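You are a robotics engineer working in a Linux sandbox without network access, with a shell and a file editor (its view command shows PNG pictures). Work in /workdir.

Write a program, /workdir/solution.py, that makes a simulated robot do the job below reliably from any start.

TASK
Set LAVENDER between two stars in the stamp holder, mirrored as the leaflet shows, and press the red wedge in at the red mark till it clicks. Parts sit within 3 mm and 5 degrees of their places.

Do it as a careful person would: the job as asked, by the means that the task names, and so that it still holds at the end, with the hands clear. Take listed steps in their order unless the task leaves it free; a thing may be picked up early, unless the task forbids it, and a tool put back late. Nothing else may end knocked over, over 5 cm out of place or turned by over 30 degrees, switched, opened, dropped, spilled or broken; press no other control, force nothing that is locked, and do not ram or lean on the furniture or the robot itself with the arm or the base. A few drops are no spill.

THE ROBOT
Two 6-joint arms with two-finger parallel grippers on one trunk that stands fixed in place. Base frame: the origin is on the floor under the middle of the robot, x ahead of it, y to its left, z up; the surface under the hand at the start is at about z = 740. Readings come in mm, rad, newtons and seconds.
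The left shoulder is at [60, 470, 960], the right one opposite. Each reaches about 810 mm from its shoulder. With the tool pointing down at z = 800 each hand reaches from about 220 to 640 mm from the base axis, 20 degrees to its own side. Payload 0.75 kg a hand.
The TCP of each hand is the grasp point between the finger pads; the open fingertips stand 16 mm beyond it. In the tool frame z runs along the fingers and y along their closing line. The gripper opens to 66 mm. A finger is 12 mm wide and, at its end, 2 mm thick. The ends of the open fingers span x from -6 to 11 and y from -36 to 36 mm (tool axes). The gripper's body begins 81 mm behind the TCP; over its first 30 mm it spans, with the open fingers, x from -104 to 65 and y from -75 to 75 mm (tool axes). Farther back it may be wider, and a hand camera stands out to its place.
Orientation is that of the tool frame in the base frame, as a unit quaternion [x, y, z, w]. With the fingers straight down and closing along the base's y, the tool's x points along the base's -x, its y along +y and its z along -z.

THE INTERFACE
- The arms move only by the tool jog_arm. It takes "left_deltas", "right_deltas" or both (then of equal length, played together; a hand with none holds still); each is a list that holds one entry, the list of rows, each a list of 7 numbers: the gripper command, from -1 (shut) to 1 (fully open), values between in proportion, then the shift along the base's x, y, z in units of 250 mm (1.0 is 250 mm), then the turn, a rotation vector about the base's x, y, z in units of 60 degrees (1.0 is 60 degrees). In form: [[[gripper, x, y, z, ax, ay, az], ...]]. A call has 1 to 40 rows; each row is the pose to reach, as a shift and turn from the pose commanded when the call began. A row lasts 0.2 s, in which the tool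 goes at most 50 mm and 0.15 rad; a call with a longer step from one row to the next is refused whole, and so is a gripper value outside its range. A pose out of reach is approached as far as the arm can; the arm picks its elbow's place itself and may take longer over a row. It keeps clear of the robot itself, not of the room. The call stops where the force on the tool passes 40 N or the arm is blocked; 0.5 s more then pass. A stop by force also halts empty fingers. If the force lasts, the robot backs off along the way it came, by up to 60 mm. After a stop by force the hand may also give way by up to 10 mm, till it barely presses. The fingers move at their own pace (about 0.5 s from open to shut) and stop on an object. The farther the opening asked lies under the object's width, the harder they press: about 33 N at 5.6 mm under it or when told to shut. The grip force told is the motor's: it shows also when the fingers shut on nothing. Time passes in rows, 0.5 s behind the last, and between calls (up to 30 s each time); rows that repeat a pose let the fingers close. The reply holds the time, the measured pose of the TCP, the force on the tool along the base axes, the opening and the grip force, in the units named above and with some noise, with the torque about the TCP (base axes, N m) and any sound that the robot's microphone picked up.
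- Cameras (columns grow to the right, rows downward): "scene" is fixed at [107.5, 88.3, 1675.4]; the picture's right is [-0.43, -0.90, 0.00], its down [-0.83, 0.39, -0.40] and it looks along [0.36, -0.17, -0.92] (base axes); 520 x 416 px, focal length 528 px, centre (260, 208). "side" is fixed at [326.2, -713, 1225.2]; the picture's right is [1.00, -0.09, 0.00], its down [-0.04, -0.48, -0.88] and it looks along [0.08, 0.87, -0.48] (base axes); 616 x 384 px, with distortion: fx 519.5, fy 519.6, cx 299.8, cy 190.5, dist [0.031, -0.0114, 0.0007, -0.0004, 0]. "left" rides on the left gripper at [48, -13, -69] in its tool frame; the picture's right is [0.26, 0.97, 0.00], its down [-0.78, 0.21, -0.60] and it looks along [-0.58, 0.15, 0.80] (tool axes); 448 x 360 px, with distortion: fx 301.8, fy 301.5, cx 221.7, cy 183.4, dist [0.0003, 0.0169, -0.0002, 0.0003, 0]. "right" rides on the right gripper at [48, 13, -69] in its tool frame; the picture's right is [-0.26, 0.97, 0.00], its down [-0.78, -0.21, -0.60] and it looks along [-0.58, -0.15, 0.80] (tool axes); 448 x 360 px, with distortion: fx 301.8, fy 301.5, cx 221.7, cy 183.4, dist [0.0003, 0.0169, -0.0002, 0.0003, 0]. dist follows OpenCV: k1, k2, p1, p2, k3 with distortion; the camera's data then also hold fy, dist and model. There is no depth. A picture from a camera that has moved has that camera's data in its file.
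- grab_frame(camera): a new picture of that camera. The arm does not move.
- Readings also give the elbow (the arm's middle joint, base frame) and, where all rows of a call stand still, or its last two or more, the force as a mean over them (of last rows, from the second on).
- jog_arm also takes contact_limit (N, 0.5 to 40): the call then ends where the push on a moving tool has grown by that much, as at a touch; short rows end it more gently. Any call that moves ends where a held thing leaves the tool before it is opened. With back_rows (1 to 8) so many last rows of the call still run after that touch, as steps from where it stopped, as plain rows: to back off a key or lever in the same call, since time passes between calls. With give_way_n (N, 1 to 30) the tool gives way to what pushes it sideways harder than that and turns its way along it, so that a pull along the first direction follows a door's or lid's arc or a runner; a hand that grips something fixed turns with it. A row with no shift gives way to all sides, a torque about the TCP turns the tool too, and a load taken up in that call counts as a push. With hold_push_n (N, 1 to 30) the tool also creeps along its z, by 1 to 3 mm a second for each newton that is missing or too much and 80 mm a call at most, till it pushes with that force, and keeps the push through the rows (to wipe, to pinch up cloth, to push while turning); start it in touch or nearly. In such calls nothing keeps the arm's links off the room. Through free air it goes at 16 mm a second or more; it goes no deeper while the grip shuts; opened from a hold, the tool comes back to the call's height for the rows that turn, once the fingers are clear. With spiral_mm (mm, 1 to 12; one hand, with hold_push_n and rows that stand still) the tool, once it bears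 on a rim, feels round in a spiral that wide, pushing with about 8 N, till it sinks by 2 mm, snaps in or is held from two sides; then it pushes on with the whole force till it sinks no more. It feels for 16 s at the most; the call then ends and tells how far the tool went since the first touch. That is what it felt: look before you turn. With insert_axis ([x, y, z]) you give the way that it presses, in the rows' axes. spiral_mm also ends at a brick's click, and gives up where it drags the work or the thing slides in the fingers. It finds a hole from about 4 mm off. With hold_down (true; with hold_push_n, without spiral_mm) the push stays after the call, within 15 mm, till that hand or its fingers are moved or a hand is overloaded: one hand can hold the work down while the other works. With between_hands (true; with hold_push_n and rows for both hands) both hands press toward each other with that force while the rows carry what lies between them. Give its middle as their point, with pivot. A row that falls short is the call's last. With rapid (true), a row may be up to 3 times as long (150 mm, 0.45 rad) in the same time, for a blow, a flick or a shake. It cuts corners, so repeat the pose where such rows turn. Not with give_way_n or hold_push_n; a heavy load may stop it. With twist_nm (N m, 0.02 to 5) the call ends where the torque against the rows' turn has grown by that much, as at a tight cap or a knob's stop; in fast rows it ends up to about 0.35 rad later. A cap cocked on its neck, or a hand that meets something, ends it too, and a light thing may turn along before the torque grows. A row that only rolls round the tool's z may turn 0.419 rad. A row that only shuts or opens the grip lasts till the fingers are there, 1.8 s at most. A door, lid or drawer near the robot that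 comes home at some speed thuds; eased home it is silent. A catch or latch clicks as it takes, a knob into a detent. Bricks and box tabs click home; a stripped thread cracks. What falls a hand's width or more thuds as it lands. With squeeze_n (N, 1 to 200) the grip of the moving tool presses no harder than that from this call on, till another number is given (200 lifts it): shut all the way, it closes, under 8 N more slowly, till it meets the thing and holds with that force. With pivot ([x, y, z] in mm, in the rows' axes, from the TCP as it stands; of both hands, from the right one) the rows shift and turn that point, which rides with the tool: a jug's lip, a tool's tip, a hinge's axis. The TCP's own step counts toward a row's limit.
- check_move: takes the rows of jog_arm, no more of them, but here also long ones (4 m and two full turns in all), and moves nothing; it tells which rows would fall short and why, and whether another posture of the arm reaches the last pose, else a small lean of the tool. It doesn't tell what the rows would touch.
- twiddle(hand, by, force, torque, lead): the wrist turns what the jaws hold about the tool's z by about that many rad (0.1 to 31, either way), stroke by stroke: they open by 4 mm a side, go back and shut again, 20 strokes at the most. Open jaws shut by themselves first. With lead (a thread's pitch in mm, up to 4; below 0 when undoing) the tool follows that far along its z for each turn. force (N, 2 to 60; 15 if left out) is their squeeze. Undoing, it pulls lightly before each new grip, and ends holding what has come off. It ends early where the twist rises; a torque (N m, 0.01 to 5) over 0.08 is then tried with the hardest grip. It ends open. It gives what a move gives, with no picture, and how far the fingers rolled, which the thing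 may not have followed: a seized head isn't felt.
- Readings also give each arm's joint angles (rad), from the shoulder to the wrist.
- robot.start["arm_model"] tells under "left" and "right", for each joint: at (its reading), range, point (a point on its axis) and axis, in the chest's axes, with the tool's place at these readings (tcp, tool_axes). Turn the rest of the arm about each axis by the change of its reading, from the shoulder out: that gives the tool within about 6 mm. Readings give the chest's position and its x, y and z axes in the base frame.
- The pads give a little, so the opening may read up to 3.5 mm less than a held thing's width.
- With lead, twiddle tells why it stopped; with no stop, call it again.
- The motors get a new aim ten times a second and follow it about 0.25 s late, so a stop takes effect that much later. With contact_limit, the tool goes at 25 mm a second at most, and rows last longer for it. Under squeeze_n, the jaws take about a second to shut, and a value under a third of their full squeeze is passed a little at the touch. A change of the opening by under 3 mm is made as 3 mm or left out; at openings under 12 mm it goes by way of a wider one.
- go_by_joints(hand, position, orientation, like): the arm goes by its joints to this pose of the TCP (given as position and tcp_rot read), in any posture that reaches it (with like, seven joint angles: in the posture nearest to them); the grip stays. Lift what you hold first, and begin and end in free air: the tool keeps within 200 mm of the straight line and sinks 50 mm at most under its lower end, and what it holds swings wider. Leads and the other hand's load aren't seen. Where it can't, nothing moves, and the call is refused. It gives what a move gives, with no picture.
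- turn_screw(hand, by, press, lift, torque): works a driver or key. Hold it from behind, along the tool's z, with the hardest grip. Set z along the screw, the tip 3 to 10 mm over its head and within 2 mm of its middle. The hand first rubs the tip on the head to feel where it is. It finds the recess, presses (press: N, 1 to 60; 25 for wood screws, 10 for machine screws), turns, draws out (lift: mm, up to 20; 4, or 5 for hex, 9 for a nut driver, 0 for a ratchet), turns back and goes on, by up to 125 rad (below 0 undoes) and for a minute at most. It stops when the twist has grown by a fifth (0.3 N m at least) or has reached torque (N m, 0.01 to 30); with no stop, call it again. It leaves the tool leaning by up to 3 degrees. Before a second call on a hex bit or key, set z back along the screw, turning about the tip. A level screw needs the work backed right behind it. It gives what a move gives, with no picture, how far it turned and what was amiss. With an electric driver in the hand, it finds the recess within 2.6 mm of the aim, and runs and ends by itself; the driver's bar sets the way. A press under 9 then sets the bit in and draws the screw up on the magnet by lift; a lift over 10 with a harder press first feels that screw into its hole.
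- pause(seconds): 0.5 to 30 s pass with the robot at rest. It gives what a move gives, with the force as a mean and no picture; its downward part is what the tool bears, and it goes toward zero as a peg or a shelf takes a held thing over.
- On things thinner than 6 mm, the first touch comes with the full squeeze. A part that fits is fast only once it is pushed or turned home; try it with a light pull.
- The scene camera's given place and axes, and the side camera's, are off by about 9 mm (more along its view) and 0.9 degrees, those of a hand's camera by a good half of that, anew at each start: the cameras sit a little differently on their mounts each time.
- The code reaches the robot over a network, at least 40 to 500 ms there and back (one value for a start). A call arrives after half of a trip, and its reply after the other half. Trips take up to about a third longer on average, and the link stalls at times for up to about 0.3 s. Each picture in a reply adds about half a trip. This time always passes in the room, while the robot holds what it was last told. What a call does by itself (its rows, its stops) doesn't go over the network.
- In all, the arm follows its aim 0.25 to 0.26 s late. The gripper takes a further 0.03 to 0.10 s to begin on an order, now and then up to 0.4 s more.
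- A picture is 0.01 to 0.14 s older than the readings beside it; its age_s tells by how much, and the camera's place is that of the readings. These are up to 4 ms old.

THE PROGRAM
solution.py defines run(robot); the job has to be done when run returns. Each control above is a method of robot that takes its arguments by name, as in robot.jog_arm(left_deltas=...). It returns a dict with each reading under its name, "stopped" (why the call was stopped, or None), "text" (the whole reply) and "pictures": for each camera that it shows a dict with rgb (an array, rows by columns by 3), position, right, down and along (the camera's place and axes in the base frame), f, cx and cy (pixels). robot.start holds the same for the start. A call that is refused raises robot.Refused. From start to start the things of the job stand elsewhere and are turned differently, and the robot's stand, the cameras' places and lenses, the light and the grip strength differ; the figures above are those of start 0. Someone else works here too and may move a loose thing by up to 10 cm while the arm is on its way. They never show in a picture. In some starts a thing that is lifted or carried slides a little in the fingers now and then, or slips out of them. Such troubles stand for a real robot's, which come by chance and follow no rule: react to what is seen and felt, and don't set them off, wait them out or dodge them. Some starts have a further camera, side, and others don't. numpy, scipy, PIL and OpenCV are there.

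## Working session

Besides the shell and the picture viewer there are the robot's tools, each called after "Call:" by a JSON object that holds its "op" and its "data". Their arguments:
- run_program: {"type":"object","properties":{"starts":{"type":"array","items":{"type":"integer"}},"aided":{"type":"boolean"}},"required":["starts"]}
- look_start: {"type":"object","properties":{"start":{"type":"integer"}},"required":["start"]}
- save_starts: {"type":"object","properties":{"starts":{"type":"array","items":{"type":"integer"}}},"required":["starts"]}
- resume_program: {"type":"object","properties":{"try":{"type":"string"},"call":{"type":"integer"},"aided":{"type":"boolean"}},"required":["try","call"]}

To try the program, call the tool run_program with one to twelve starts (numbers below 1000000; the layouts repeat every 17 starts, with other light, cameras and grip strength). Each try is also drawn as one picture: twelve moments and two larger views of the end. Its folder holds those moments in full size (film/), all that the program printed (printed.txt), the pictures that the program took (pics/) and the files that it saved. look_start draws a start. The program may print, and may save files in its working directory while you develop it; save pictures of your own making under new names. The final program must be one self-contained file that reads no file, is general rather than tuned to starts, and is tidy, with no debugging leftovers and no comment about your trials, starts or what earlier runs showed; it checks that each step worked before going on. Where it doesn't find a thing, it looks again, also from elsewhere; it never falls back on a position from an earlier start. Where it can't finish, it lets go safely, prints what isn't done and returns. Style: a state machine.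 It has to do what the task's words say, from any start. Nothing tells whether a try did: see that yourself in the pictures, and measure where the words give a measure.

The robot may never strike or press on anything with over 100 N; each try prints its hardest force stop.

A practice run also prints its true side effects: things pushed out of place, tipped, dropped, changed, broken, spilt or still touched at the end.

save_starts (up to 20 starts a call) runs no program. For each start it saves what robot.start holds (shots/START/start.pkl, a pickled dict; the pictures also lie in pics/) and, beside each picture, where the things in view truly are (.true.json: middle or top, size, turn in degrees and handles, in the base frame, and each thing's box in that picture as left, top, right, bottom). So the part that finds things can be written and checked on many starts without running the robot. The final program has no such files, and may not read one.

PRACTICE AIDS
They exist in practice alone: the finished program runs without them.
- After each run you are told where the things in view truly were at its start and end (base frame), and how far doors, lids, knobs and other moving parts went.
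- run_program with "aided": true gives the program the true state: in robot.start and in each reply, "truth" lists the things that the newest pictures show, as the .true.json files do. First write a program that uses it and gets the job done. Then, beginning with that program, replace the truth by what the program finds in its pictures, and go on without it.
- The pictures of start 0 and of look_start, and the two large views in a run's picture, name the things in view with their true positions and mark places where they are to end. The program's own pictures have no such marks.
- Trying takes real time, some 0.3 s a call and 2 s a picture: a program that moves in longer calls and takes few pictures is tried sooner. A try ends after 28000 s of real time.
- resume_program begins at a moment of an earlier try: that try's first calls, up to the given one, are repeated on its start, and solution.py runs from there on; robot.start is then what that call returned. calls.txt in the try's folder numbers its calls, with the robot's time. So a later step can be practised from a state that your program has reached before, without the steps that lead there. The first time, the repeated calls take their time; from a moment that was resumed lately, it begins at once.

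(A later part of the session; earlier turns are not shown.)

```bash
cd /workdir && cat src/p1_base.py src/p2_arm.py
```

```text
"""Sets LAVENDER between two stars in the stamp holder and locks the row with the red wedge.

The scene camera gives a rough map. Every picture of a hand camera then refines, in one Kalman filter,
the places of the things and the errors of the arm. A small planner chooses hand and grasp, if need be
by way of the table, and a state machine carries the plan out and checks every step.

Lengths are in mm, angles in rad, poses are 4 x 4 matrices in the base frame.
"""
import enum
import functools
import itertools
import math
import re

import cv2
import numpy as np
from numpy.linalg import inv, norm
from scipy.spatial.transform import Rotation

DEG = math.pi / 180
HANDS = ("left", "right")

# ---------------------------------------------------------------- the things of the job

TABLE_Z = 740.0
WALL_X = 850.0
STAND_EDGE_X, STAND_Z = 200.0, 858.0
WORK_AREA = ((235.0, -560.0), (820.0, 660.0))
BLOCK_HALF = (8.0, 11.0, 13.0)
WEDGE_HALF = (6.0, 11.0, 17.0)
WEDGE_TAPER = (2.0, 10.0)
HOLDER_HALF = (105.0, 24.8, 17.0)
RIM_Z = TABLE_Z + 2 * HOLDER_HALF[2]
LETTER_HEIGHT = 2.0
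SLOT_HALF_LENGTH = 87.0
SLOT_HALF_WIDTH = 11.65
SLOT_DEPTH = 12.0
MARK_X = 96.0
LEAFLET_HALF_WIDTH = 210.0
LEAFLET_HEIGHT = 265.0
LEAFLET_LEAN = 24 * DEG

# From the plain end of the holder to the red mark: a stamp reads backwards.
ROW = "*" + "LAVENDER"[::-1] + "*"
SAME_WHEN_TURNED = ("*", "N")


def arc(x, y, rx, ry):
    """The left half of an ellipse, from its top to its bottom."""
    return [(x - rx * math.sin(a), y + ry * math.cos(a)) for a in np.linspace(0, math.pi, 9)]


# The mirrored letters as strokes on a block's top, seen from above.
BOWL = [(4.4, -7.7), (4.4, 7.7), *arc(0, 3.5, 4.8, 4.2), (4.4, -0.7)]
STROKES = {
    "*": [[(-x, -y), (x, y)] for x, y in ((0, 4.8), (4.2, 2.4), (4.2, -2.4))],
    "A": [[(-4.8, -7.7), (0, 7.7), (4.8, -7.7)], [(-3.2, -2.5), (3.2, -2.5)]],
    "D": [[(4.6, -7.7), (4.6, 7.7), *arc(1.5, 0, 6.3, 7.7), (4.6, -7.7)]],
    "E": [[(-4.8, 7.7), (4.8, 7.7), (4.8, -7.7), (-4.8, -7.7)], [(4.8, 0), (-2.8, 0)]],
    "L": [[(4.8, 7.7), (4.8, -7.7), (-4.8, -7.7)]],
    "M": [[(-4.8, -7.7), (-4.8, 7.7), (0, -2), (4.8, 7.7), (4.8, -7.7)]],
    "N": [[(-4.8, 7.7), (-4.8, -7.7), (4.8, 7.7), (4.8, -7.7)]],
    "P": [BOWL],
    "R": [BOWL, [(0.3, -0.7), (-4.8, -7.7)]],
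    "T": [[(-4.8, 7.7), (4.8, 7.7)], [(0, 7.7), (0, -7.7)]],
    "V": [[(-4.8, 7.7), (0, -7.7), (4.8, 7.7)]],
}

# ---------------------------------------------------------------- poses


def rot_x(a):
    return np.array([[1, 0, 0], [0, math.cos(a), -math.sin(a)], [0, math.sin(a), math.cos(a)]])


def rot_y(a):
    return np.array([[math.cos(a), 0, math.sin(a)], [0, 1, 0], [-math.sin(a), 0, math.cos(a)]])


def rot_z(a):
    return np.array([[math.cos(a), -math.sin(a), 0], [math.sin(a), math.cos(a), 0], [0, 0, 1]])


def frame(rotation=np.eye(3), position=(0, 0, 0)):
    pose = np.eye(4)
    pose[:3, :3], pose[:3, 3] = rotation, position
    return pose


def apply(pose, points):
    return np.asarray(points) @ pose[:3, :3].T + pose[:3, 3]


def shifted(pose, shift):
    return frame(pose[:3, :3], pose[:3, 3] + shift)


def raised(pose, height):
    return shifted(pose, (0, 0, height))


def nudged(pose, step):
    """The pose shifted by step[:3] and turned about its own origin by the rotation vector step[3:]."""
    turn = cv2.Rodrigues(np.array(step[3:], float))[0]
    return frame(turn @ pose[:3, :3], pose[:3, 3] + step[:3])


def step_between(start, end):
    """The step that nudges start onto end."""
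    turn = Rotation.from_matrix(end[:3, :3] @ start[:3, :3].T).as_rotvec()
    return np.r_[end[:3, 3] - start[:3, 3], turn]


def slopes(function, values, delta=1e-5):
    """How the pose function(values) moves with each value, as a 6 x n matrix."""
    here = function(values)
    columns = []
    for change in np.eye(len(values)) * delta:
        there = function(values + change)
        turn = there[:3, :3] @ here[:3, :3].T
        columns.append([*(there[:3, 3] - here[:3, 3]), turn[2, 1], turn[0, 2], turn[1, 0]])
    return np.array(columns).T / delta


def grid(*axes):
    return np.array(list(itertools.product(*axes)), float)


# ---------------------------------------------------------------- the arms' kinematics

SHOULDER = {"left": np.array([60.0, 470.0, 960.0]), "right": np.array([60.0, -470.0, 960.0])}
UPPER_ARM = np.array([59.55, 0.0, 300.0])
FOREARM = 300.0
WRIST_TO_TCP = 199.75
REACH = 600.0
JOINT_RANGE = np.array([[-2.0, -1.0, 0.42, -1.7, 0.3, -2.95], [2.0, 1.19, 2.6, 1.7, 2.13, 2.95]])
COMMAND_RANGE = np.array([[-2.5, -1.5, 0.33, -3.0, 0.1, -3.03], [2.5, 1.21, 3.0, 3.0, 2.18, 3.03]])


def joint_frames(hand, q):
    """The turns of upper arm, forearm and tool, and the places of elbow and wrist."""
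    upper = rot_z(q[0]) @ rot_y(q[1])
    fore = upper @ rot_y(q[2])
    elbow = SHOULDER[hand] + upper @ UPPER_ARM
    return upper, fore, fore @ rot_z(q[3]) @ rot_y(q[4]) @ rot_z(q[5]), elbow, elbow + FOREARM * fore[:, 2]


def forward(hand, q):
    _, _, tool, _, wrist = joint_frames(hand, q)
    return frame(tool, wrist + WRIST_TO_TCP * tool[:, 2])


def wrist_offset(hand, tool):
    return tool[:3, 3] - WRIST_TO_TCP * tool[:3, 2] - SHOULDER[hand]


def inverse(hand, tool):
    """The joint angles for a tool pose; for one out of reach, those of the stretched arm."""
    x, y, z = wrist_offset(hand, tool)
    upper, bend = math.hypot(UPPER_ARM[0], UPPER_ARM[2]), math.atan2(UPPER_ARM[0], UPPER_ARM[2])
    cosine = (x * x + y * y + z * z - upper ** 2 - FOREARM ** 2) / (2 * upper * FOREARM)
    fold = math.acos(min(max(cosine, -1.0), 0.9995))
    waist = math.atan2(y, x)
    shoulder = math.atan2(math.hypot(x, y), z) - bend - math.atan2(FOREARM * math.sin(fold),
                                                                   upper + FOREARM * math.cos(fold))
    rest = (rot_z(waist) @ rot_y(shoulder + fold + bend)).T @ tool[:3, :3]
    return np.array([waist, shoulder, fold + bend, math.atan2(rest[1, 2], rest[0, 2]),
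                     math.acos(min(max(rest[2, 2], -1.0), 1.0)), math.atan2(rest[2, 1], -rest[2, 0])])


def loads(hand, q):
    """Roughly the torque (N m) that the arm's own weight puts on each joint."""
    upper, fore, tool, elbow, wrist = joint_frames(hand, q)
    shoulder = SHOULDER[hand]
    masses = [(0.8, (shoulder + elbow) / 2), (1.0, (elbow + wrist) / 2), (0.9, wrist + 90 * tool[:, 2])]
    joints = [(upper[:, 1], shoulder, masses), (upper[:, 1], elbow, masses[1:]),
              (fore[:, 2], wrist, masses[2:]), ((fore @ rot_z(q[3]))[:, 1], wrist, masses[2:])]
    torques = [sum(0.00981 * m * (a[1] * (c[0] - p[0]) - a[0] * (c[1] - p[1])) for m, c in borne)
               for a, p, borne in joints]
    return np.array([0.0, *torques, 0.0])


# An arm's errors: joint offsets, give under load, place of the shoulder, and a rest that holds near one posture.
ERROR_SPREAD = np.r_[[0.04] * 6, 0.004, 0.008, 0.03, 0.03, [5.0] * 3, [0.01] * 3, [0.6] * 3, [0.003] * 3]
LOCAL_ERRORS = slice(16, 22)
USUAL_LOAD = np.array([0.0, 8.0, 3.8, 0.0, 0.0, 0.0])


def joint_errors(hand, q, errors):
    return errors[:6] + (loads(hand, q) - USUAL_LOAD) * np.r_[0, errors[6:10], 0]


def shoulder_error(hand, errors):
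    return nudged(frame(position=SHOULDER[hand]), errors[10:16]) @ frame(position=-SHOULDER[hand])


def true_tool(hand, q, errors):
    """Where the tool truly is when the joints read q."""
    bent = forward(hand, q + joint_errors(hand, q, errors))
    return nudged(shoulder_error(hand, errors) @ bent, errors[LOCAL_ERRORS])


def joint_readings(hand, tool, errors):
    """What the joints read when the tool truly has this pose."""
    q = bent = inverse(hand, inv(shoulder_error(hand, errors)) @ nudged(tool, -errors[LOCAL_ERRORS]))
    for _ in range(2):
        q = bent - joint_errors(hand, q, errors)
    return q


# ---------------------------------------------------------------- the gripper, in the tool frame

FINGERTIP = 16.0
FULL_OPENING = 66.0
LEFT_CAMERA = frame(Rotation.from_matrix(np.transpose([[0.25631, 0.96659, 0.00041], [-0.77545, 0.20588, -0.5969],
                                                       [-0.57704, 0.15267, 0.80232]])).as_matrix(),
                    (47.735, -12.668, -70.28))
CAMERA_MOUNT = {"left": LEFT_CAMERA, "right": np.diag([1, -1, 1, 1]) @ LEFT_CAMERA @ np.diag([-1, 1, 1, 1])}

# The outline of a finger as its hand's camera sees it; y counts outward from the pad.
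FINGER_OUTLINE = np.array([[[8.04, 2.85, 13.96], [15.0, 17.05, -19.75]],
                           [[4.12, 0.0, 15.73], [-1.87, -0.03, 15.6]],
                           [[-3.25, 0.25, 12.38], [-17.03, 4.07, -26.42]]])

GRIPPER_BODY = np.vstack([
    grid(np.linspace(-30, 38, 5), np.linspace(-75, 75, 11), (-81, -105)),
    grid((46, 67), (-26, -13, 0, 13, 26), (-69, -80, -92)),
    grid((-104, -82, -60), (-22, 0, 22), (-106,)),
    grid((-119,), (-22, 0, 22), (-125, -147)),
    grid((-45, 0, 45), (-45, 0, 45), (-150, -210))])


@functools.lru_cache
def finger_points(opening):
    points = []
    for back in (0, 4, 9, 15, 22, 30, 40, 55, 75):
        inner, outer = opening / 2 + 0.08 * back, opening / 2 + 2.5 + 0.4 * min(back, 50)
        points.append(grid(np.linspace(-4 - 0.33 * back, 8 + 0.3 * back, 3), (-outer, -inner, inner, outer),
                           (FINGERTIP - back,)))
    return np.vstack(points)


# ---------------------------------------------------------------- moving an arm


class Setback(Exception):
    """A step didn't go as planned."""


class Arm:
    """Brings the true tool to a pose, against the arm's errors, its sag and its joints' friction."""

    SAG = np.array([0.0, -0.145, -0.132, -0.8, -0.5, 0.0]) * DEG
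    FRICTION = np.array([0.26, 0.28, 0.12, 0.11, 0.08, 0.22]) * DEG
    FRICTION_PER_LOAD = np.array([0.0, 0.052, 0.036, 0.0, 0.0, 0.0]) * DEG
    GIVE_TO_FORCE = 1.4
    STILL = 0.02 * DEG

    def __init__(self, robot, hand, errors):
        self.robot, self.hand, self.errors = robot, hand, errors
        self.mount, self.mount_known = CAMERA_MOUNT[hand], False
        self.opening = FULL_OPENING
        self.lag_bias = np.zeros((2, 6))
        self.shunned = []
        self.clicks, self.surveyed = 0, False
        self.note(robot.start)
        self.guess_command()

    def note(self, reply):
        self.reply = reply
        self.clicks += bool(re.search("heard:.*(snap|click)", reply.get("text", "")))
        turn = Rotation.from_quat(reply[self.hand + "_tcp_rot"]).as_matrix()
        self.joints = inverse(self.hand, frame(turn, reply[self.hand + "_position"]))
        self.width = reply[self.hand + "_width"]

    def guess_command(self):
        self.command, self.command_known = self.joints + self.lags(self.joints).mean(0), False

    def anchor_command(self):
        """Jogs are relative, so after a stop the commanded pose is set anew. The arm must be in free air."""
        pose = forward(self.hand, self.command)
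        self.note(self.robot.go_by_joints(hand=self.hand, position=pose[:3, 3].tolist(),
                                          orientation=Rotation.from_matrix(pose[:3, :3]).as_quat().tolist()))
        self.command_known = True

    def tool(self):
        return true_tool(self.hand, self.joints, self.errors)

    def joints_for(self, tool):
        return joint_readings(self.hand, tool, self.errors)

    def reaches(self, tool, spare=0.0):
        """The joint angles for this pose, or None where the arm can't take it with so many mm to spare."""
        if norm(wrist_offset(self.hand, tool) - self.errors[10:13]) > REACH:
            return None
        q, margin = self.joints_for(tool), spare * np.array([0.01, 0.006, 0.018, 0.01, 0.006, 0.02])
        if spare and any(abs(q - posture).max() < 0.12 for posture in self.shunned):
            return None
        return q if (JOINT_RANGE[0] + margin < q).all() and (q < JOINT_RANGE[1] - margin).all() else None

    def lags(self, q, extra_load=0.0):
        """How far the command leads each joint that has come to q falling (row 0) or rising (row 1)."""
        load = loads(self.hand, q) + extra_load
        band = self.FRICTION + self.FRICTION_PER_LOAD * abs(load)
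        return self.SAG * load + np.array([-band, band]) + self.lag_bias

    def commands_for(self, path):
        """The commands that lead the joints through these angles; a joint with nothing to do keeps its own."""
        at, commands = self.joints, [self.command]
        for q in path:
            falling, rising = q + self.lags(q)
            up, down = q > at + self.STILL, q < at - self.STILL
            commands.append(np.select([up, down], [rising, falling], np.clip(commands[-1], falling, rising)))
            at = np.where(up | down, q, at)
        return np.clip(commands, *COMMAND_RANGE)

    def learn_lags(self, before):
        """Corrects the lags from where the joints have come to rest after a slow move in free air."""
        miss = np.clip(self.command - self.joints - self.lags(self.joints), -0.4 * DEG, 0.4 * DEG)
        falling = np.where(self.joints < before - 0.003, miss[0], np.minimum(miss[0], 0))
        rising = np.where(self.joints > before + 0.003, miss[1], np.maximum(miss[1], 0))
        self.lag_bias += np.array([[0.3, 0.1], [0.1, 0.3]]) @ [falling, rising]

    def send(self, commands, **options):
        """Runs through these joint commands, a row each."""
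        grip = self.opening / (FULL_OPENING / 2) - 1
        for first in range(0, len(commands), 22):
            part, start = commands[first:first + 22], forward(self.hand, self.command)
            steps = [step_between(start, forward(self.hand, q)) for q in part]
            rows = [[grip, *map(float, step[:3] / 250), *map(float, step[3:] / (60 * DEG))] for step in steps]
            self.note(self.robot.jog_arm(**{self.hand + "_deltas": [rows]}, **options))
            self.command = part[-1]
            if self.reply["stopped"] or "out of reach" in self.reply["text"]:
                self.guess_command()
                if not self.reply["stopped"]:
                    self.shunned.append(commands[-1])
                raise Setback(f"the {self.hand} arm was stopped: {self.reply['stopped'] or 'out of reach'}")

    def follow(self, path, pace=0.9):
        """Moves through a list of joint angles; pace is a share of the top speed."""
        def durations(points):
            poses = [forward(self.hand, q) for q in points]
            steps = np.array([step_between(a, b) for a, b in zip(poses, poses[1:])])
            return np.maximum(norm(steps[:, :3], axis=1) / 42, norm(steps[:, 3:], axis=1) / 0.125) + 1e-9

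        dense = np.vstack([np.linspace(a, b, 13)[1:] for a, b in zip([self.joints, *path], path)])
        commands = self.commands_for(dense)
        time = np.cumsum([0, *np.maximum(durations([self.joints, *dense]) / pace, durations(commands))])
        rows = math.ceil(time[-1])
        moments = np.cumsum([0.5] + [1.0] * (rows - 1) + [0.5, 0.0]) * time[-1] / rows
        self.send(np.column_stack([np.interp(moments, time, angles) for angles in commands.T]))

    def move(self, *tools, pace=0.3):
        """Moves the true tool through poses nearby, in straight lines."""
        path = []
        for start, end in zip([self.tool(), *tools], tools):
            step = step_between(start, end)
            legs = math.ceil(norm(step[:3]) / 20 + 1e-6)
            path += [self.joints_for(nudged(start, step * (leg + 1) / legs)) for leg in range(legs)]
        self.follow(path, pace)

    def approach(self, tool, tolerance=math.inf):
        """Moves to a pose in free air, and once more if the readings put the tool further off than the tolerance."""
        for _ in range(2):
            before = self.joints
            self.move(tool, pace=0.15)
            self.learn_lags(before)
            if norm(step_between(self.tool(), tool)[:3]) < tolerance:
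                break

    def push_down(self, force):
        """Leads the joints so far that the tool, which rests on something, bears straight down with this force."""
        torques = self.GIVE_TO_FORCE * force / 1000 * slopes(functools.partial(forward, self.hand), self.joints)[2]
        falling, rising = self.joints + self.lags(self.joints, torques)
        goal = np.select([torques < -0.2, torques > 0.2], [rising, falling], np.clip(self.command, falling, rising))
        self.send([*np.linspace(self.command, np.clip(goal, *COMMAND_RANGE), 5)[1:]])

    def set_opening(self, opening):
        self.opening = opening
        self.send([self.command] * 2)

    def picture(self):
        """A picture of the hand's camera, taken at rest, with the fingers masked."""
        self.note(self.robot.pause(seconds=0.5))
        view = View(self.robot.grab_frame(camera=self.hand)["pictures"][self.hand])
        view.pose = self.mount
        points = finger_points(self.width)
        for side in (1, -1):
            view.covered |= view.silhouette(points[points[:, 1] * side >= 0])
        view.pose = self.tool() @ self.mount
        return view
```

```bash
cd /workdir && cat src/p4_world.py
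```

```text
# ---------------------------------------------------------------- the map

ARM_STATES = len(ERROR_SPREAD)
PIXEL_AXES = np.eye(2)
LEAFLET_CORNERS = np.vstack([grid((-8, 200), (-LEAFLET_HALF_WIDTH - 15, LEAFLET_HALF_WIDTH + 15), (0,)),
                             grid((100,), (-LEAFLET_HALF_WIDTH - 15, LEAFLET_HALF_WIDTH + 15), (LEAFLET_HEIGHT,))])


def middle_equations(view, body, blob):
    """Like Edges.equations, for the middle of a blob."""
    point = np.tile(body.position, (2, 1))
    gradients = view.gradients(point, PIXEL_AXES)
    weights = np.full(2, (1 + 1.5 * view.scale(body.position)) ** -2)
    return (view.project(body.position) - blob.middle, weights, np.c_[gradients, np.zeros((2, 3))],
            -np.c_[gradients, np.cross(point - view.eye, gradients)])


def overlap(view, body, blob):
    """Intersection over union of a body's outline and a blob."""
    hull = cv2.convexHull(view.project(body.corners()).astype(np.float32))
    seen = blob.hull.astype(np.float32)
    common = cv2.intersectConvexConvex(hull, seen)[0]
    return common / (cv2.contourArea(hull) + cv2.contourArea(seen) - common)


def find_pose(view, body, blob, others):
    """Finds on which side a small thing rests and how it is turned."""
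    trials = []
    for favour, rest in ((0.04, RESTS[0]), (0, RESTS[1]), (0, RESTS[3])):
        place = view.on_plane(blob.middle, body.resting(rest, (0, 0))[2, 3])[0]
        guesses = []
        for yaw in range(0, 180, 10):
            body.pose = body.resting(rot_z(yaw * DEG) @ rest, place)
            guesses.append((overlap(view, body, blob), body.pose))
        body.pose = max(guesses, key=lambda guess: guess[0])[1]
        support = fit_body(view, body, others, (3, 3, 0.5, 0.01, 0.01, 0.2), 2.5 * view.scale(place) + 1)
        trials.append((0.5 * support + overlap(view, body, blob) + favour, support, body.pose, rest))
    _, support, pose, rest = max(trials, key=lambda trial: trial[0])
    turn = pose[:3, :3] @ rest.T
    body.pose = body.resting(rot_z(math.atan2(turn[1, 0], turn[0, 0])) @ rest, pose[:3, 3])
    body.posed = support > 0.5


def read_block(view, body, others):
    """Finds out on which end of a block its letter is and, if that is the top, reads it."""
    towards = apply(inv(body.pose), view.eye)
    end = math.copysign(1, towards[2])
    facing = (abs(towards[2]) - BLOCK_HALF[2]) / norm(towards)
    face = apply(body.pose, grid(np.linspace(-6, 6, 13), np.linspace(-9, 9, 19), (end * BLOCK_HALF[2],)))
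    sharpness = min(view.scale(body.position) * facing, 2.0)
    if (facing < 0.3 or sharpness < 0.55 or not view.shows(face).all()
            or any(other.hides(view.eye, face).any() for other in others if other is not body)):
        return
    dark, bright = np.percentile(sample(view.rgb[..., 0], view.project(face)[None]), (8, 85))
    if sharpness > body.letter_end_seen:
        body.letter_end_seen = sharpness
        if (dark < 0.68 * bright) != (end > 0):
            body.pose = body.resting(body.pose[:3, :3] @ RESTS[5], body.position)
    if not body.upright or sharpness < 0.75:
        return
    (best, (letter, turned)), (second, _) = sorted((score, key) for key, (score, _)
                                                   in match_letters(view, body.pose).items())[:-3:-1]
    certainty = (best - second) * sharpness * (best > 0.68)
    if certainty > max(0.04, 0.6 * body.certainty):
        body.letter, body.certainty = letter, certainty
        body.pose = body.pose @ frame(rot_z(math.pi * turned))


def read_wedge(view, body, others):
    """Gathers evidence for which end of the wedge is the thin one."""
    if body.certainty > 0.8 or view.scale(body.position) < 1.0 or view.shows(body.corners()).sum() < 7:
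        return
    poses, fits = (body.pose, body.pose @ frame(rot_x(math.pi))), []
    for body.pose in poses:
        fit_body(view, body, others, (1.5, 1.5, 1.0, 0.02, 0.02, 0.06), 5)
        fits.append(Edges(view, body, others, 4).agreement())
    evidence = body.certainty + (fits[0] - fits[1]) * (max(fits) > 0.6)
    body.pose, body.certainty = poses[int(evidence < 0)], abs(evidence)


def find_leaflet(view):
    """The leaflet's foot as a frame, x into the leaflet: the nearest long edge between table and white paper."""
    paper = cv2.morphologyEx((view.labels == WHITE).astype(np.uint8), cv2.MORPH_OPEN, square(3))
    table = cv2.morphologyEx((view.labels == TABLE).astype(np.uint8), cv2.MORPH_OPEN, square(5))
    rim = cv2.dilate(paper, square(3)) & cv2.dilate(table, square(5)) & (1 - paper)
    points = view.on_plane(np.argwhere(rim)[:, ::-1], TABLE_Z)[:, :2]
    points = points[(points[:, 0] > WORK_AREA[0][0]) & (norm(points, axis=1) < 1300)]
    lines = []
    for yaw in np.arange(-45, 45.1, 1) * DEG:
        depth, side = (points @ rot_z(yaw)[:2, :2]).T
        for foot in np.arange(350, 900, 3):
            bins = np.unique(np.round(side[abs(depth - foot) < 3] / 10)) * 10
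            if len(bins) > 25:
                within = abs(bins - bins[:, None] - LEAFLET_HALF_WIDTH) <= LEAFLET_HALF_WIDTH
                lines.append((within.sum(1).max(), foot, yaw, bins[within[within.sum(1).argmax()]]))
    lines = [line for line in lines if line[0] > 25]
    if not lines:
        return None
    poses = [(count, frame(rot_z(yaw), rot_z(yaw) @ (foot, (bins[0] + bins[-1]) / 2, TABLE_Z)))
             for count, foot, yaw, bins in lines]
    return max(poses, key=lambda entry: entry[0] - entry[1][0, 3] / 8)[1]


def find_holder(view):
    """The holder's pose from a picture that shows all of it, x towards the red mark."""
    for blob in sorted(view.patches(view.labels == BROWN), key=lambda blob: -blob.count):
        outline = view.on_plane(blob.hull, TABLE_Z + 1.4 * HOLDER_HALF[2])[:, :2]
        middle, sides, angle = cv2.minAreaRect(outline.astype(np.float32))
        if not (175 < max(sides) < 250 and 30 < min(sides) < 85 and blob.on_table() > 0.35):
            continue
        poses = [frame(rot_z((angle + 90 * (sides[1] > sides[0]) + turn) * DEG), (*middle, TABLE_Z + HOLDER_HALF[2]))
                 for turn in (0, 180)]
        mark = grid((MARK_X - 14, MARK_X + 14), (-14, 14), (HOLDER_HALF[2],))
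        reds = [view.share(view.silhouette(apply(pose, mark)) > 0, RED) for pose in poses]
        if max(reds) > 2 * min(reds) + 0.03:
            return poses[np.argmax(reds)]
    return None


class World:
    """The things and the arms' errors, with their joint covariance."""

    def __init__(self, robot):
        self.robot = robot
        self.errors = np.zeros((len(HANDS), ARM_STATES))
        self.arms = {hand: Arm(robot, hand, errors) for hand, errors in zip(HANDS, self.errors)}
        self.last_posture = {hand: np.zeros(6) for hand in HANDS}
        self.covariance = np.diag(np.tile(ERROR_SPREAD, len(HANDS)) ** 2)
        self.bodies = []
        self.holder = self.leaflet = None
        self.row = []
        self.held = None

    # -- bookkeeping

    def states(self, thing):
        if isinstance(thing, Arm):
            return HANDS.index(thing.hand) * ARM_STATES + np.arange(ARM_STATES)
        return self.errors.size + 3 * self.bodies.index(thing) + np.arange(3)

    def add(self, body, doubt, turn_doubt=0.3):
        self.bodies.append(body)
        self.covariance = np.pad(self.covariance, (0, 3))
        self.doubt(body, doubt, turn_doubt)

    def doubt(self, body, doubt, turn_doubt):
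        self.covariance[self.states(body), self.states(body)] += np.square([doubt, doubt, turn_doubt])

    def remove(self, body):
        states = self.states(body)
        self.covariance = np.delete(np.delete(self.covariance, states, 0), states, 1)
        self.bodies.remove(body)
        if body is self.holder:
            self.holder = None

    def add_to_row(self, body, seat):
        """A thing that is slid to its seat pushes those before it along."""
        body.seat = seat
        self.row.append(body)
        for before, after in zip(self.row[-2::-1], self.row[::-1]):
            before.seat[0, 3] = min(before.seat[0, 3], after.seat[0, 3] - after.half[0] - before.half[0])

    def loose(self):
        return [body for body in self.bodies if body is not self.holder]

    def everything(self):
        """All bodies, with those in the holder and in a hand brought up to date."""
        carried = [(body, self.holder.pose) for body in self.row if self.holder]
        if self.held:
            carried.append((self.held, self.held.arm.tool()))
        for body, carrier in carried:
            body.pose = carrier @ body.seat
        return self.bodies + [body for body, _ in carried]

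    def shift(self, step):
        self.errors += step[:self.errors.size].reshape(self.errors.shape)
        for body, (x, y, yaw) in zip(self.bodies, step[self.errors.size:].reshape(-1, 3)):
            body.pose = nudged(body.pose, (x, y, 0, 0, 0, yaw))

    # -- the scene camera

    def scan(self):
        """Compares the map with a picture of the scene camera, and adds and drops things to suit it."""
        view = View(self.robot.grab_frame(camera="scene")["pictures"]["scene"])
        leaflet = find_leaflet(view)
        if leaflet is not None:
            self.leaflet = leaflet
        blobs = view.islands()
        self.align_scene(view, blobs)
        self.track_holder(view)
        for body in self.loose():
            if view.shows(body.corners()).all() and view.share(view.silhouette(body.corners()) > 0, TABLE) > 0.65:
                self.remove(body)
        self.discover(view, blobs, 4)
        self.discover_touching(view)
        return view

    def align_scene(self, view, blobs):
        """Corrects the scene camera's pose by the things that the hand cameras have placed."""
        start, x, spread = view.pose, np.zeros(6), np.r_[[9.0] * 3, [DEG] * 3]
        for limit in (20, 12, 8):
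            rows = [middle_equations(view, body, blob) for body in self.loose() for blob in blobs
                    if body.posed and blob.material == body.material and norm(blob.place() - body.position) < limit]
            if rows:
                misses, weights, _, by_camera = map(np.concatenate, zip(*rows))
                by_x = by_camera * spread
                x -= np.linalg.solve(by_x.T * weights @ by_x + np.eye(6), by_x.T * weights @ misses + x)
                view.pose = nudged(start, spread * x)

    # -- what the map doesn't explain

    def outlines(self, view, bodies, margin=0.0):
        """The part of a picture that these bodies take up."""
        mask = np.zeros_like(view.labels)
        for body in bodies:
            mask |= view.silhouette(apply(body.pose, CORNERS * (body.extent() + margin)))
        return mask

    def explained(self, view):
        """The part of a picture that the fingers, the leaflet and the small things take up."""
        mask = view.covered | self.outlines(view, [body for body in self.everything() if body is not self.holder], 3)
        return mask if self.leaflet is None else mask | view.silhouette(apply(self.leaflet, LEAFLET_CORNERS))

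    def holder_has_moved(self, view):
        """Whether a picture shows the table in the holder's place, or the holder elsewhere."""
        free = self.explained(view) == 0
        bare = free & (view.labels == TABLE) & (self.outlines(view, [self.holder], -3) > 0)
        brown = free & (view.labels == BROWN) & (self.outlines(view, [self.holder], 6) == 0)
        return (bare.sum() > 500 * view.scale(self.holder.position) ** 2
                or any(blob.area() * blob.fill > 1000 and blob.on_table() > 0.25 for blob in view.patches(brown)))

    def track_holder(self, view):
        """Places the holder anew if it has moved; it drops off the map until a picture shows all of it."""
        pose = find_holder(view)
        if self.holder:
            step = np.zeros(6) if pose is None else step_between(self.holder.pose, pose)
            if norm(step[:3]) > 9 or abs(step[5]) > 5 * DEG or (pose is None and self.holder_has_moved(view)):
                self.remove(self.holder)
        if not self.holder and pose is not None:
            self.holder = Body(BROWN, pose[:3, 3])
            self.holder.pose, self.holder.posed = pose, True
            self.add(self.holder, 5, 2.5 * DEG)

    def leftovers(self, view):
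        """The wooden and red patches of a picture that nothing on the map explains."""
        free = self.explained(view) == 0
        letter_stroke = square(int(4 * view.focal[0] / (view.eye[2] - TABLE_Z)) | 1)
        wood = cv2.morphologyEx(np.uint8((view.labels == WOOD) & (view.light > 0.85)), cv2.MORPH_CLOSE, letter_stroke)
        red = view.labels == RED
        if self.holder:
            mark = grid((MARK_X - 9, MARK_X + 9), (-15, 15), HOLDER_HALF[2:])
            free &= view.silhouette(apply(self.holder.pose, mark)) == 0
            red &= (view.light > 0.75) | (self.outlines(view, [self.holder], 2) == 0)
        return [blob for mask in (wood > 0, red) for blob in view.patches(mask & free)
                if blob.material and blob.area() < 5000]

    def on_holder(self, blob):
        point = blob.view.on_plane(blob.middle, RIM_Z + 10)[0]
        return bool(self.holder) and (abs(apply(inv(self.holder.pose), point)) < self.holder.half + 3)[:2].all()

    def discover_touching(self, view):
        """Adds the things on the table that don't stand free in this picture."""
        self.discover(view, [blob for blob in self.leftovers(view)
                             if blob.on_table() > 0.3 and not self.on_holder(blob)], 6)

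    def discover(self, view, blobs, doubt):
        """Adds a thing for each blob that no known thing explains. Tells whether there was one."""
        known = self.outlines(view, self.everything())
        fresh = [blob for blob in blobs if (blob.mask & known).sum() < 0.3 * blob.count
                 and (self.leaflet is None or self.leaflet_distances(blob.place()[None])[0] > 5)]
        for blob in fresh:
            self.add(Body(blob.material, blob.place()), doubt)
        return bool(fresh)

    # -- the hand cameras

    def look(self, arm):
        """Takes a picture with a hand's camera and brings the map up to date with it."""
        view = arm.picture()
        self.loosen(arm)
        if self.held and self.held.arm is arm:
            self.measure_held(view)
        blobs = view.islands()
        for last in (False, False, True):
            total, covariance, edges = self.adjust(arm, view, blobs)
            upset = self.drop_doubtful(view, edges)
            if last or not upset:
                self.apply_doubts(upset, covariance)
                break
            self.shift(-total)
            self.apply_doubts(upset, self.covariance)
            view.pose = arm.tool() @ arm.mount
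        if self.discover(view, blobs, 4):
            _, self.covariance, edges = self.adjust(arm, view, blobs)
        view.supports = {found.body: found.support() for found in edges if found.expected >= 8}
        for body in self.loose():
            if body.posed:
                (read_block if body.material == WOOD else read_wedge)(view, body, self.everything())
        return view

    def loosen(self, arm):
        """The local part of an arm's errors fades as the arm leaves the posture of its last picture."""
        kept = 0.97 * math.exp(-norm((arm.joints - self.last_posture[arm.hand]) / 0.6) ** 2)
        self.last_posture[arm.hand] = arm.joints
        states = self.states(arm)[LOCAL_ERRORS]
        arm.errors[LOCAL_ERRORS] *= kept
        self.covariance[states] *= kept
        self.covariance[:, states] *= kept
        self.covariance[states, states] += (1 - kept ** 2) * ERROR_SPREAD[LOCAL_ERRORS] ** 2

    def place_camera(self, arm, view):
        """Sets the view's pose from the arm's errors; returns how it moves with them."""
        def camera(errors):
            return true_tool(arm.hand, arm.joints, errors) @ arm.mount
        view.pose = camera(arm.errors)
        return slopes(camera, arm.errors)

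    def by_state(self, arm, by_errors, body, equations):
        _, _, by_body, by_camera = equations
        slope = np.zeros((len(by_body), len(self.covariance)))
        slope[:, self.states(arm)] = by_camera @ by_errors
        slope[:, self.states(body)] = by_body[:, [0, 1, 5]]
        return slope

    def pair_up(self, arm, view, blobs):
        """The set of pairs of thing and blob that agrees best with the map, grown from every likely first pair."""
        by_errors = self.place_camera(arm, view)
        bodies = [body for body in self.loose() if view.local(body.position)[2] > 40
                  and (abs(view.project(body.position) - view.centre) < view.size).all()]
        if not bodies or not blobs:
            return []
        rows = [middle_equations(view, body, blobs[0]) for body in bodies]
        slope = np.vstack([self.by_state(arm, by_errors, body, row) for body, row in zip(bodies, rows)])
        prior = slope @ self.covariance @ slope.T + np.diag(1 / np.concatenate([row[1] for row in rows]))
        middles = np.array([blob.middle for blob in blobs])
        alike = np.array([[body.material == blob.material for blob in blobs] for body in bodies])
        index = np.arange(2 * len(bodies)).reshape(-1, 2)

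        def distances(expected, spread):
            misses = middles - expected[index][:, None]
            return np.einsum("ija,iab,ijb->ij", misses, inv(spread[index[:, :, None], index[:, None]]), misses)

        start = view.project(np.array([body.position for body in bodies])).ravel()
        best = (0, [])
        for seed in np.argwhere(alike & (distances(start, prior) < 12)):
            expected, spread, free, pairs, score = start, prior, alike.copy(), [], 0
            i, j = seed
            while True:
                costs = np.where(free, distances(expected, spread), np.inf)
                if pairs:
                    i, j = np.unravel_index(costs.argmin(), costs.shape)
                if costs[i, j] > 12:
                    break
                gain = spread[:, index[i]] @ inv(spread[np.ix_(index[i], index[i])])
                expected = expected + gain @ (middles[j] - expected[index[i]])
                spread = spread - gain @ spread[index[i]] + 1e-6 * np.eye(len(spread))
                free[i], free[:, j] = False, False
                pairs.append((bodies[i], blobs[j]))
                score += 14 - costs[i, j]
            best = max(best, (score, pairs), key=lambda entry: entry[0])
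        return best[1]

    def adjust(self, arm, view, blobs):
        """Fits the state to a picture: first to the blobs' middles, then to ever closer edges."""
        pairs = self.pair_up(arm, view, blobs)
        prior, total = inv(self.covariance), np.zeros(len(self.covariance))

        def improve(edges):
            by_errors = self.place_camera(arm, view)
            information, pull = prior.copy(), prior @ total
            for body, rows in ([(body, middle_equations(view, body, blob)) for body, blob in pairs]
                               + [(found.body, found.equations()) for found in edges]):
                slope = self.by_state(arm, by_errors, body, rows)
                information += slope.T * rows[1] @ slope
                pull += slope.T * rows[1] @ rows[0]
            step = -np.linalg.solve(information, pull)
            self.shift(step)
            total[:] += step
            return inv(information), self.place_camera(arm, view)

        improve([])
        covariance, by_errors = improve([])
        for body, blob in pairs:
            if not body.posed and view.scale(body.position) > 0.95:
                before = body.position.copy()
                find_pose(view, body, blob, [other for other in self.everything() if other.posed])
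                total[self.states(body)[:2]] += (body.position - before)[:2]
        reaches = {}
        for body in self.bodies:
            near = view.local(body.corners())[:, 2]
            if body.posed and 50 < near.max() and near.min() < 420:
                edges = Edges(view, body, self.everything(), 2)
                if len(edges.points) > 5:
                    slope = self.by_state(arm, by_errors, body, edges.equations())
                    doubt = np.sqrt(np.percentile((slope @ covariance * slope).sum(1), 80))
                    reaches[body] = min(2 + 3 * doubt, 22 if body is self.holder else 6 * view.scale(body.position))
        edges = []
        for turn in range(len(narrowing(max([2, *reaches.values()])))):
            others = self.everything()
            edges = [Edges(view, body, others, max(2.0, reach * 0.6 ** turn)) for body, reach in reaches.items()]
            improve(edges)
            covariance, _ = improve(edges)
        return total, (covariance + covariance.T) / 2, edges

    def drop_doubtful(self, view, edges):
        """The things that the picture doesn't show where the map has them, each with whether it is gone outright."""
        upset = {found.body: False for found in edges if found.expected >= 14 and found.support() < 0.4}
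        for body in self.loose():
            if view.shows(body.corners(), 8).sum() >= 6 and view.scale(body.position) > 0.7:
                inner = apply(body.pose, CORNERS * (body.half * 0.7 if body.posed else 12))
                if view.share(view.silhouette(inner) > view.covered, TABLE) > (0.6 if body.posed else 0.9):
                    upset[body] = True
        return upset

    def apply_doubts(self, upset, covariance):
        self.covariance = covariance
        for body, gone in upset.items():
            if gone:
                self.remove(body)
            elif body is self.holder:
                self.doubt(body, 5, 3 * DEG)
            else:
                self.doubt(body, 5, 0.3)
                body.forget()

    def measure_held(self, view):
        """Finds how the held thing sits between the fingers."""
        body, tool = self.held, self.held.arm.tool()
        others = self.everything()
        if not body.posed:
            view.covered |= self.outlines(view, [body], 3)
            return
        start, trials = body.pose, []
        for favour, spread, reach in ((0.12, (1.5, 0.4, 1.5, 0.015, 0.04, 0.015), 7),
                                      (0.0, (5, 0.5, 5, 0.02, 0.25, 0.02), 26)):
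            body.pose = start
            support = fit_body(view, body, others, spread, reach, tool[:3, :3])
            trials.append((support + favour, support, body.pose))
            if trials[0][1] > 0.85:
                break
        _, support, body.pose = max(trials, key=lambda trial: trial[0])
        dbg('   held', round(support, 2))
        if support > 0.5:
            body.seat = inv(tool) @ body.pose

    def is_seated(self, view, body):
        """Whether a picture shows a thing of the row in its place. A block's letter also tells just where it sits."""
        others = [other for other in self.everything() if other is not body]
        top = apply(body.pose, grid((-5, 0, 5), (-8, 0, 8), body.extent()[2:]))
        if not view.shows(top).all() or any(other.hides(view.eye, top).any() for other in others):
            return False
        if body.material == RED:
            head = apply(body.pose, grid((-4.5, 4.5), (-9, 9), body.half[2] - np.array([0, 6])))
            dbg('   row wedge', round(view.share(view.silhouette(head) > 0, RED), 2))
            return view.share(view.silhouette(head) > 0, RED) > 0.75
        score, (x, y) = match_letters(view, body.pose, 7, [(body.letter, False)])[body.letter, False]
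        dbg('   row', body.letter, round(score, 2), 'at', round(body.seat[0, 3] + x, 1), y)
        if score < 0.72 or abs(y) > 2.5:
            return False
        body.seat = shifted(body.seat, (x, 0, 0))
        return True

    # -- room to move

    def leaflet_distances(self, points):
        depth, side, height = apply(inv(self.leaflet), points).T
        before = height * math.sin(LEAFLET_LEAN) - depth * math.cos(LEAFLET_LEAN)
        return np.max([before, abs(side) - LEAFLET_HALF_WIDTH, height - LEAFLET_HEIGHT], 0)

    def room(self, points, obstacles):
        """The least distance of these points from the furniture, the leaflet and these bodies."""
        least = min(points[:, 2].min() - TABLE_Z, WALL_X - points[:, 0].max(),
                    np.max([points[:, 0] - STAND_EDGE_X, points[:, 2] - STAND_Z], 0).min())
        if self.leaflet is not None:
            least = min(least, self.leaflet_distances(points).min() - 6)
        low = points[points[:, 2] < TABLE_Z + 100]
        for body in obstacles if len(low) else ():
            if norm(low[:, :2] - body.position[:2], axis=1).min() < norm(body.half) + 50:
                least = min(least, body.distances(low).min())
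        return min(least, 45.0)

    def clearance(self, tool, opening, handled=None):
        """The room round the gripper; the fingers may touch the handled thing and pass along the row."""
        others = [body for body in self.everything() if body is not self.held and body is not handled]
        beside = [body for body in others if handled is None or body not in self.row]
        return min(self.room(apply(tool, finger_points(opening)), beside),
                   self.room(apply(tool, GRIPPER_BODY), others) - 7)
```

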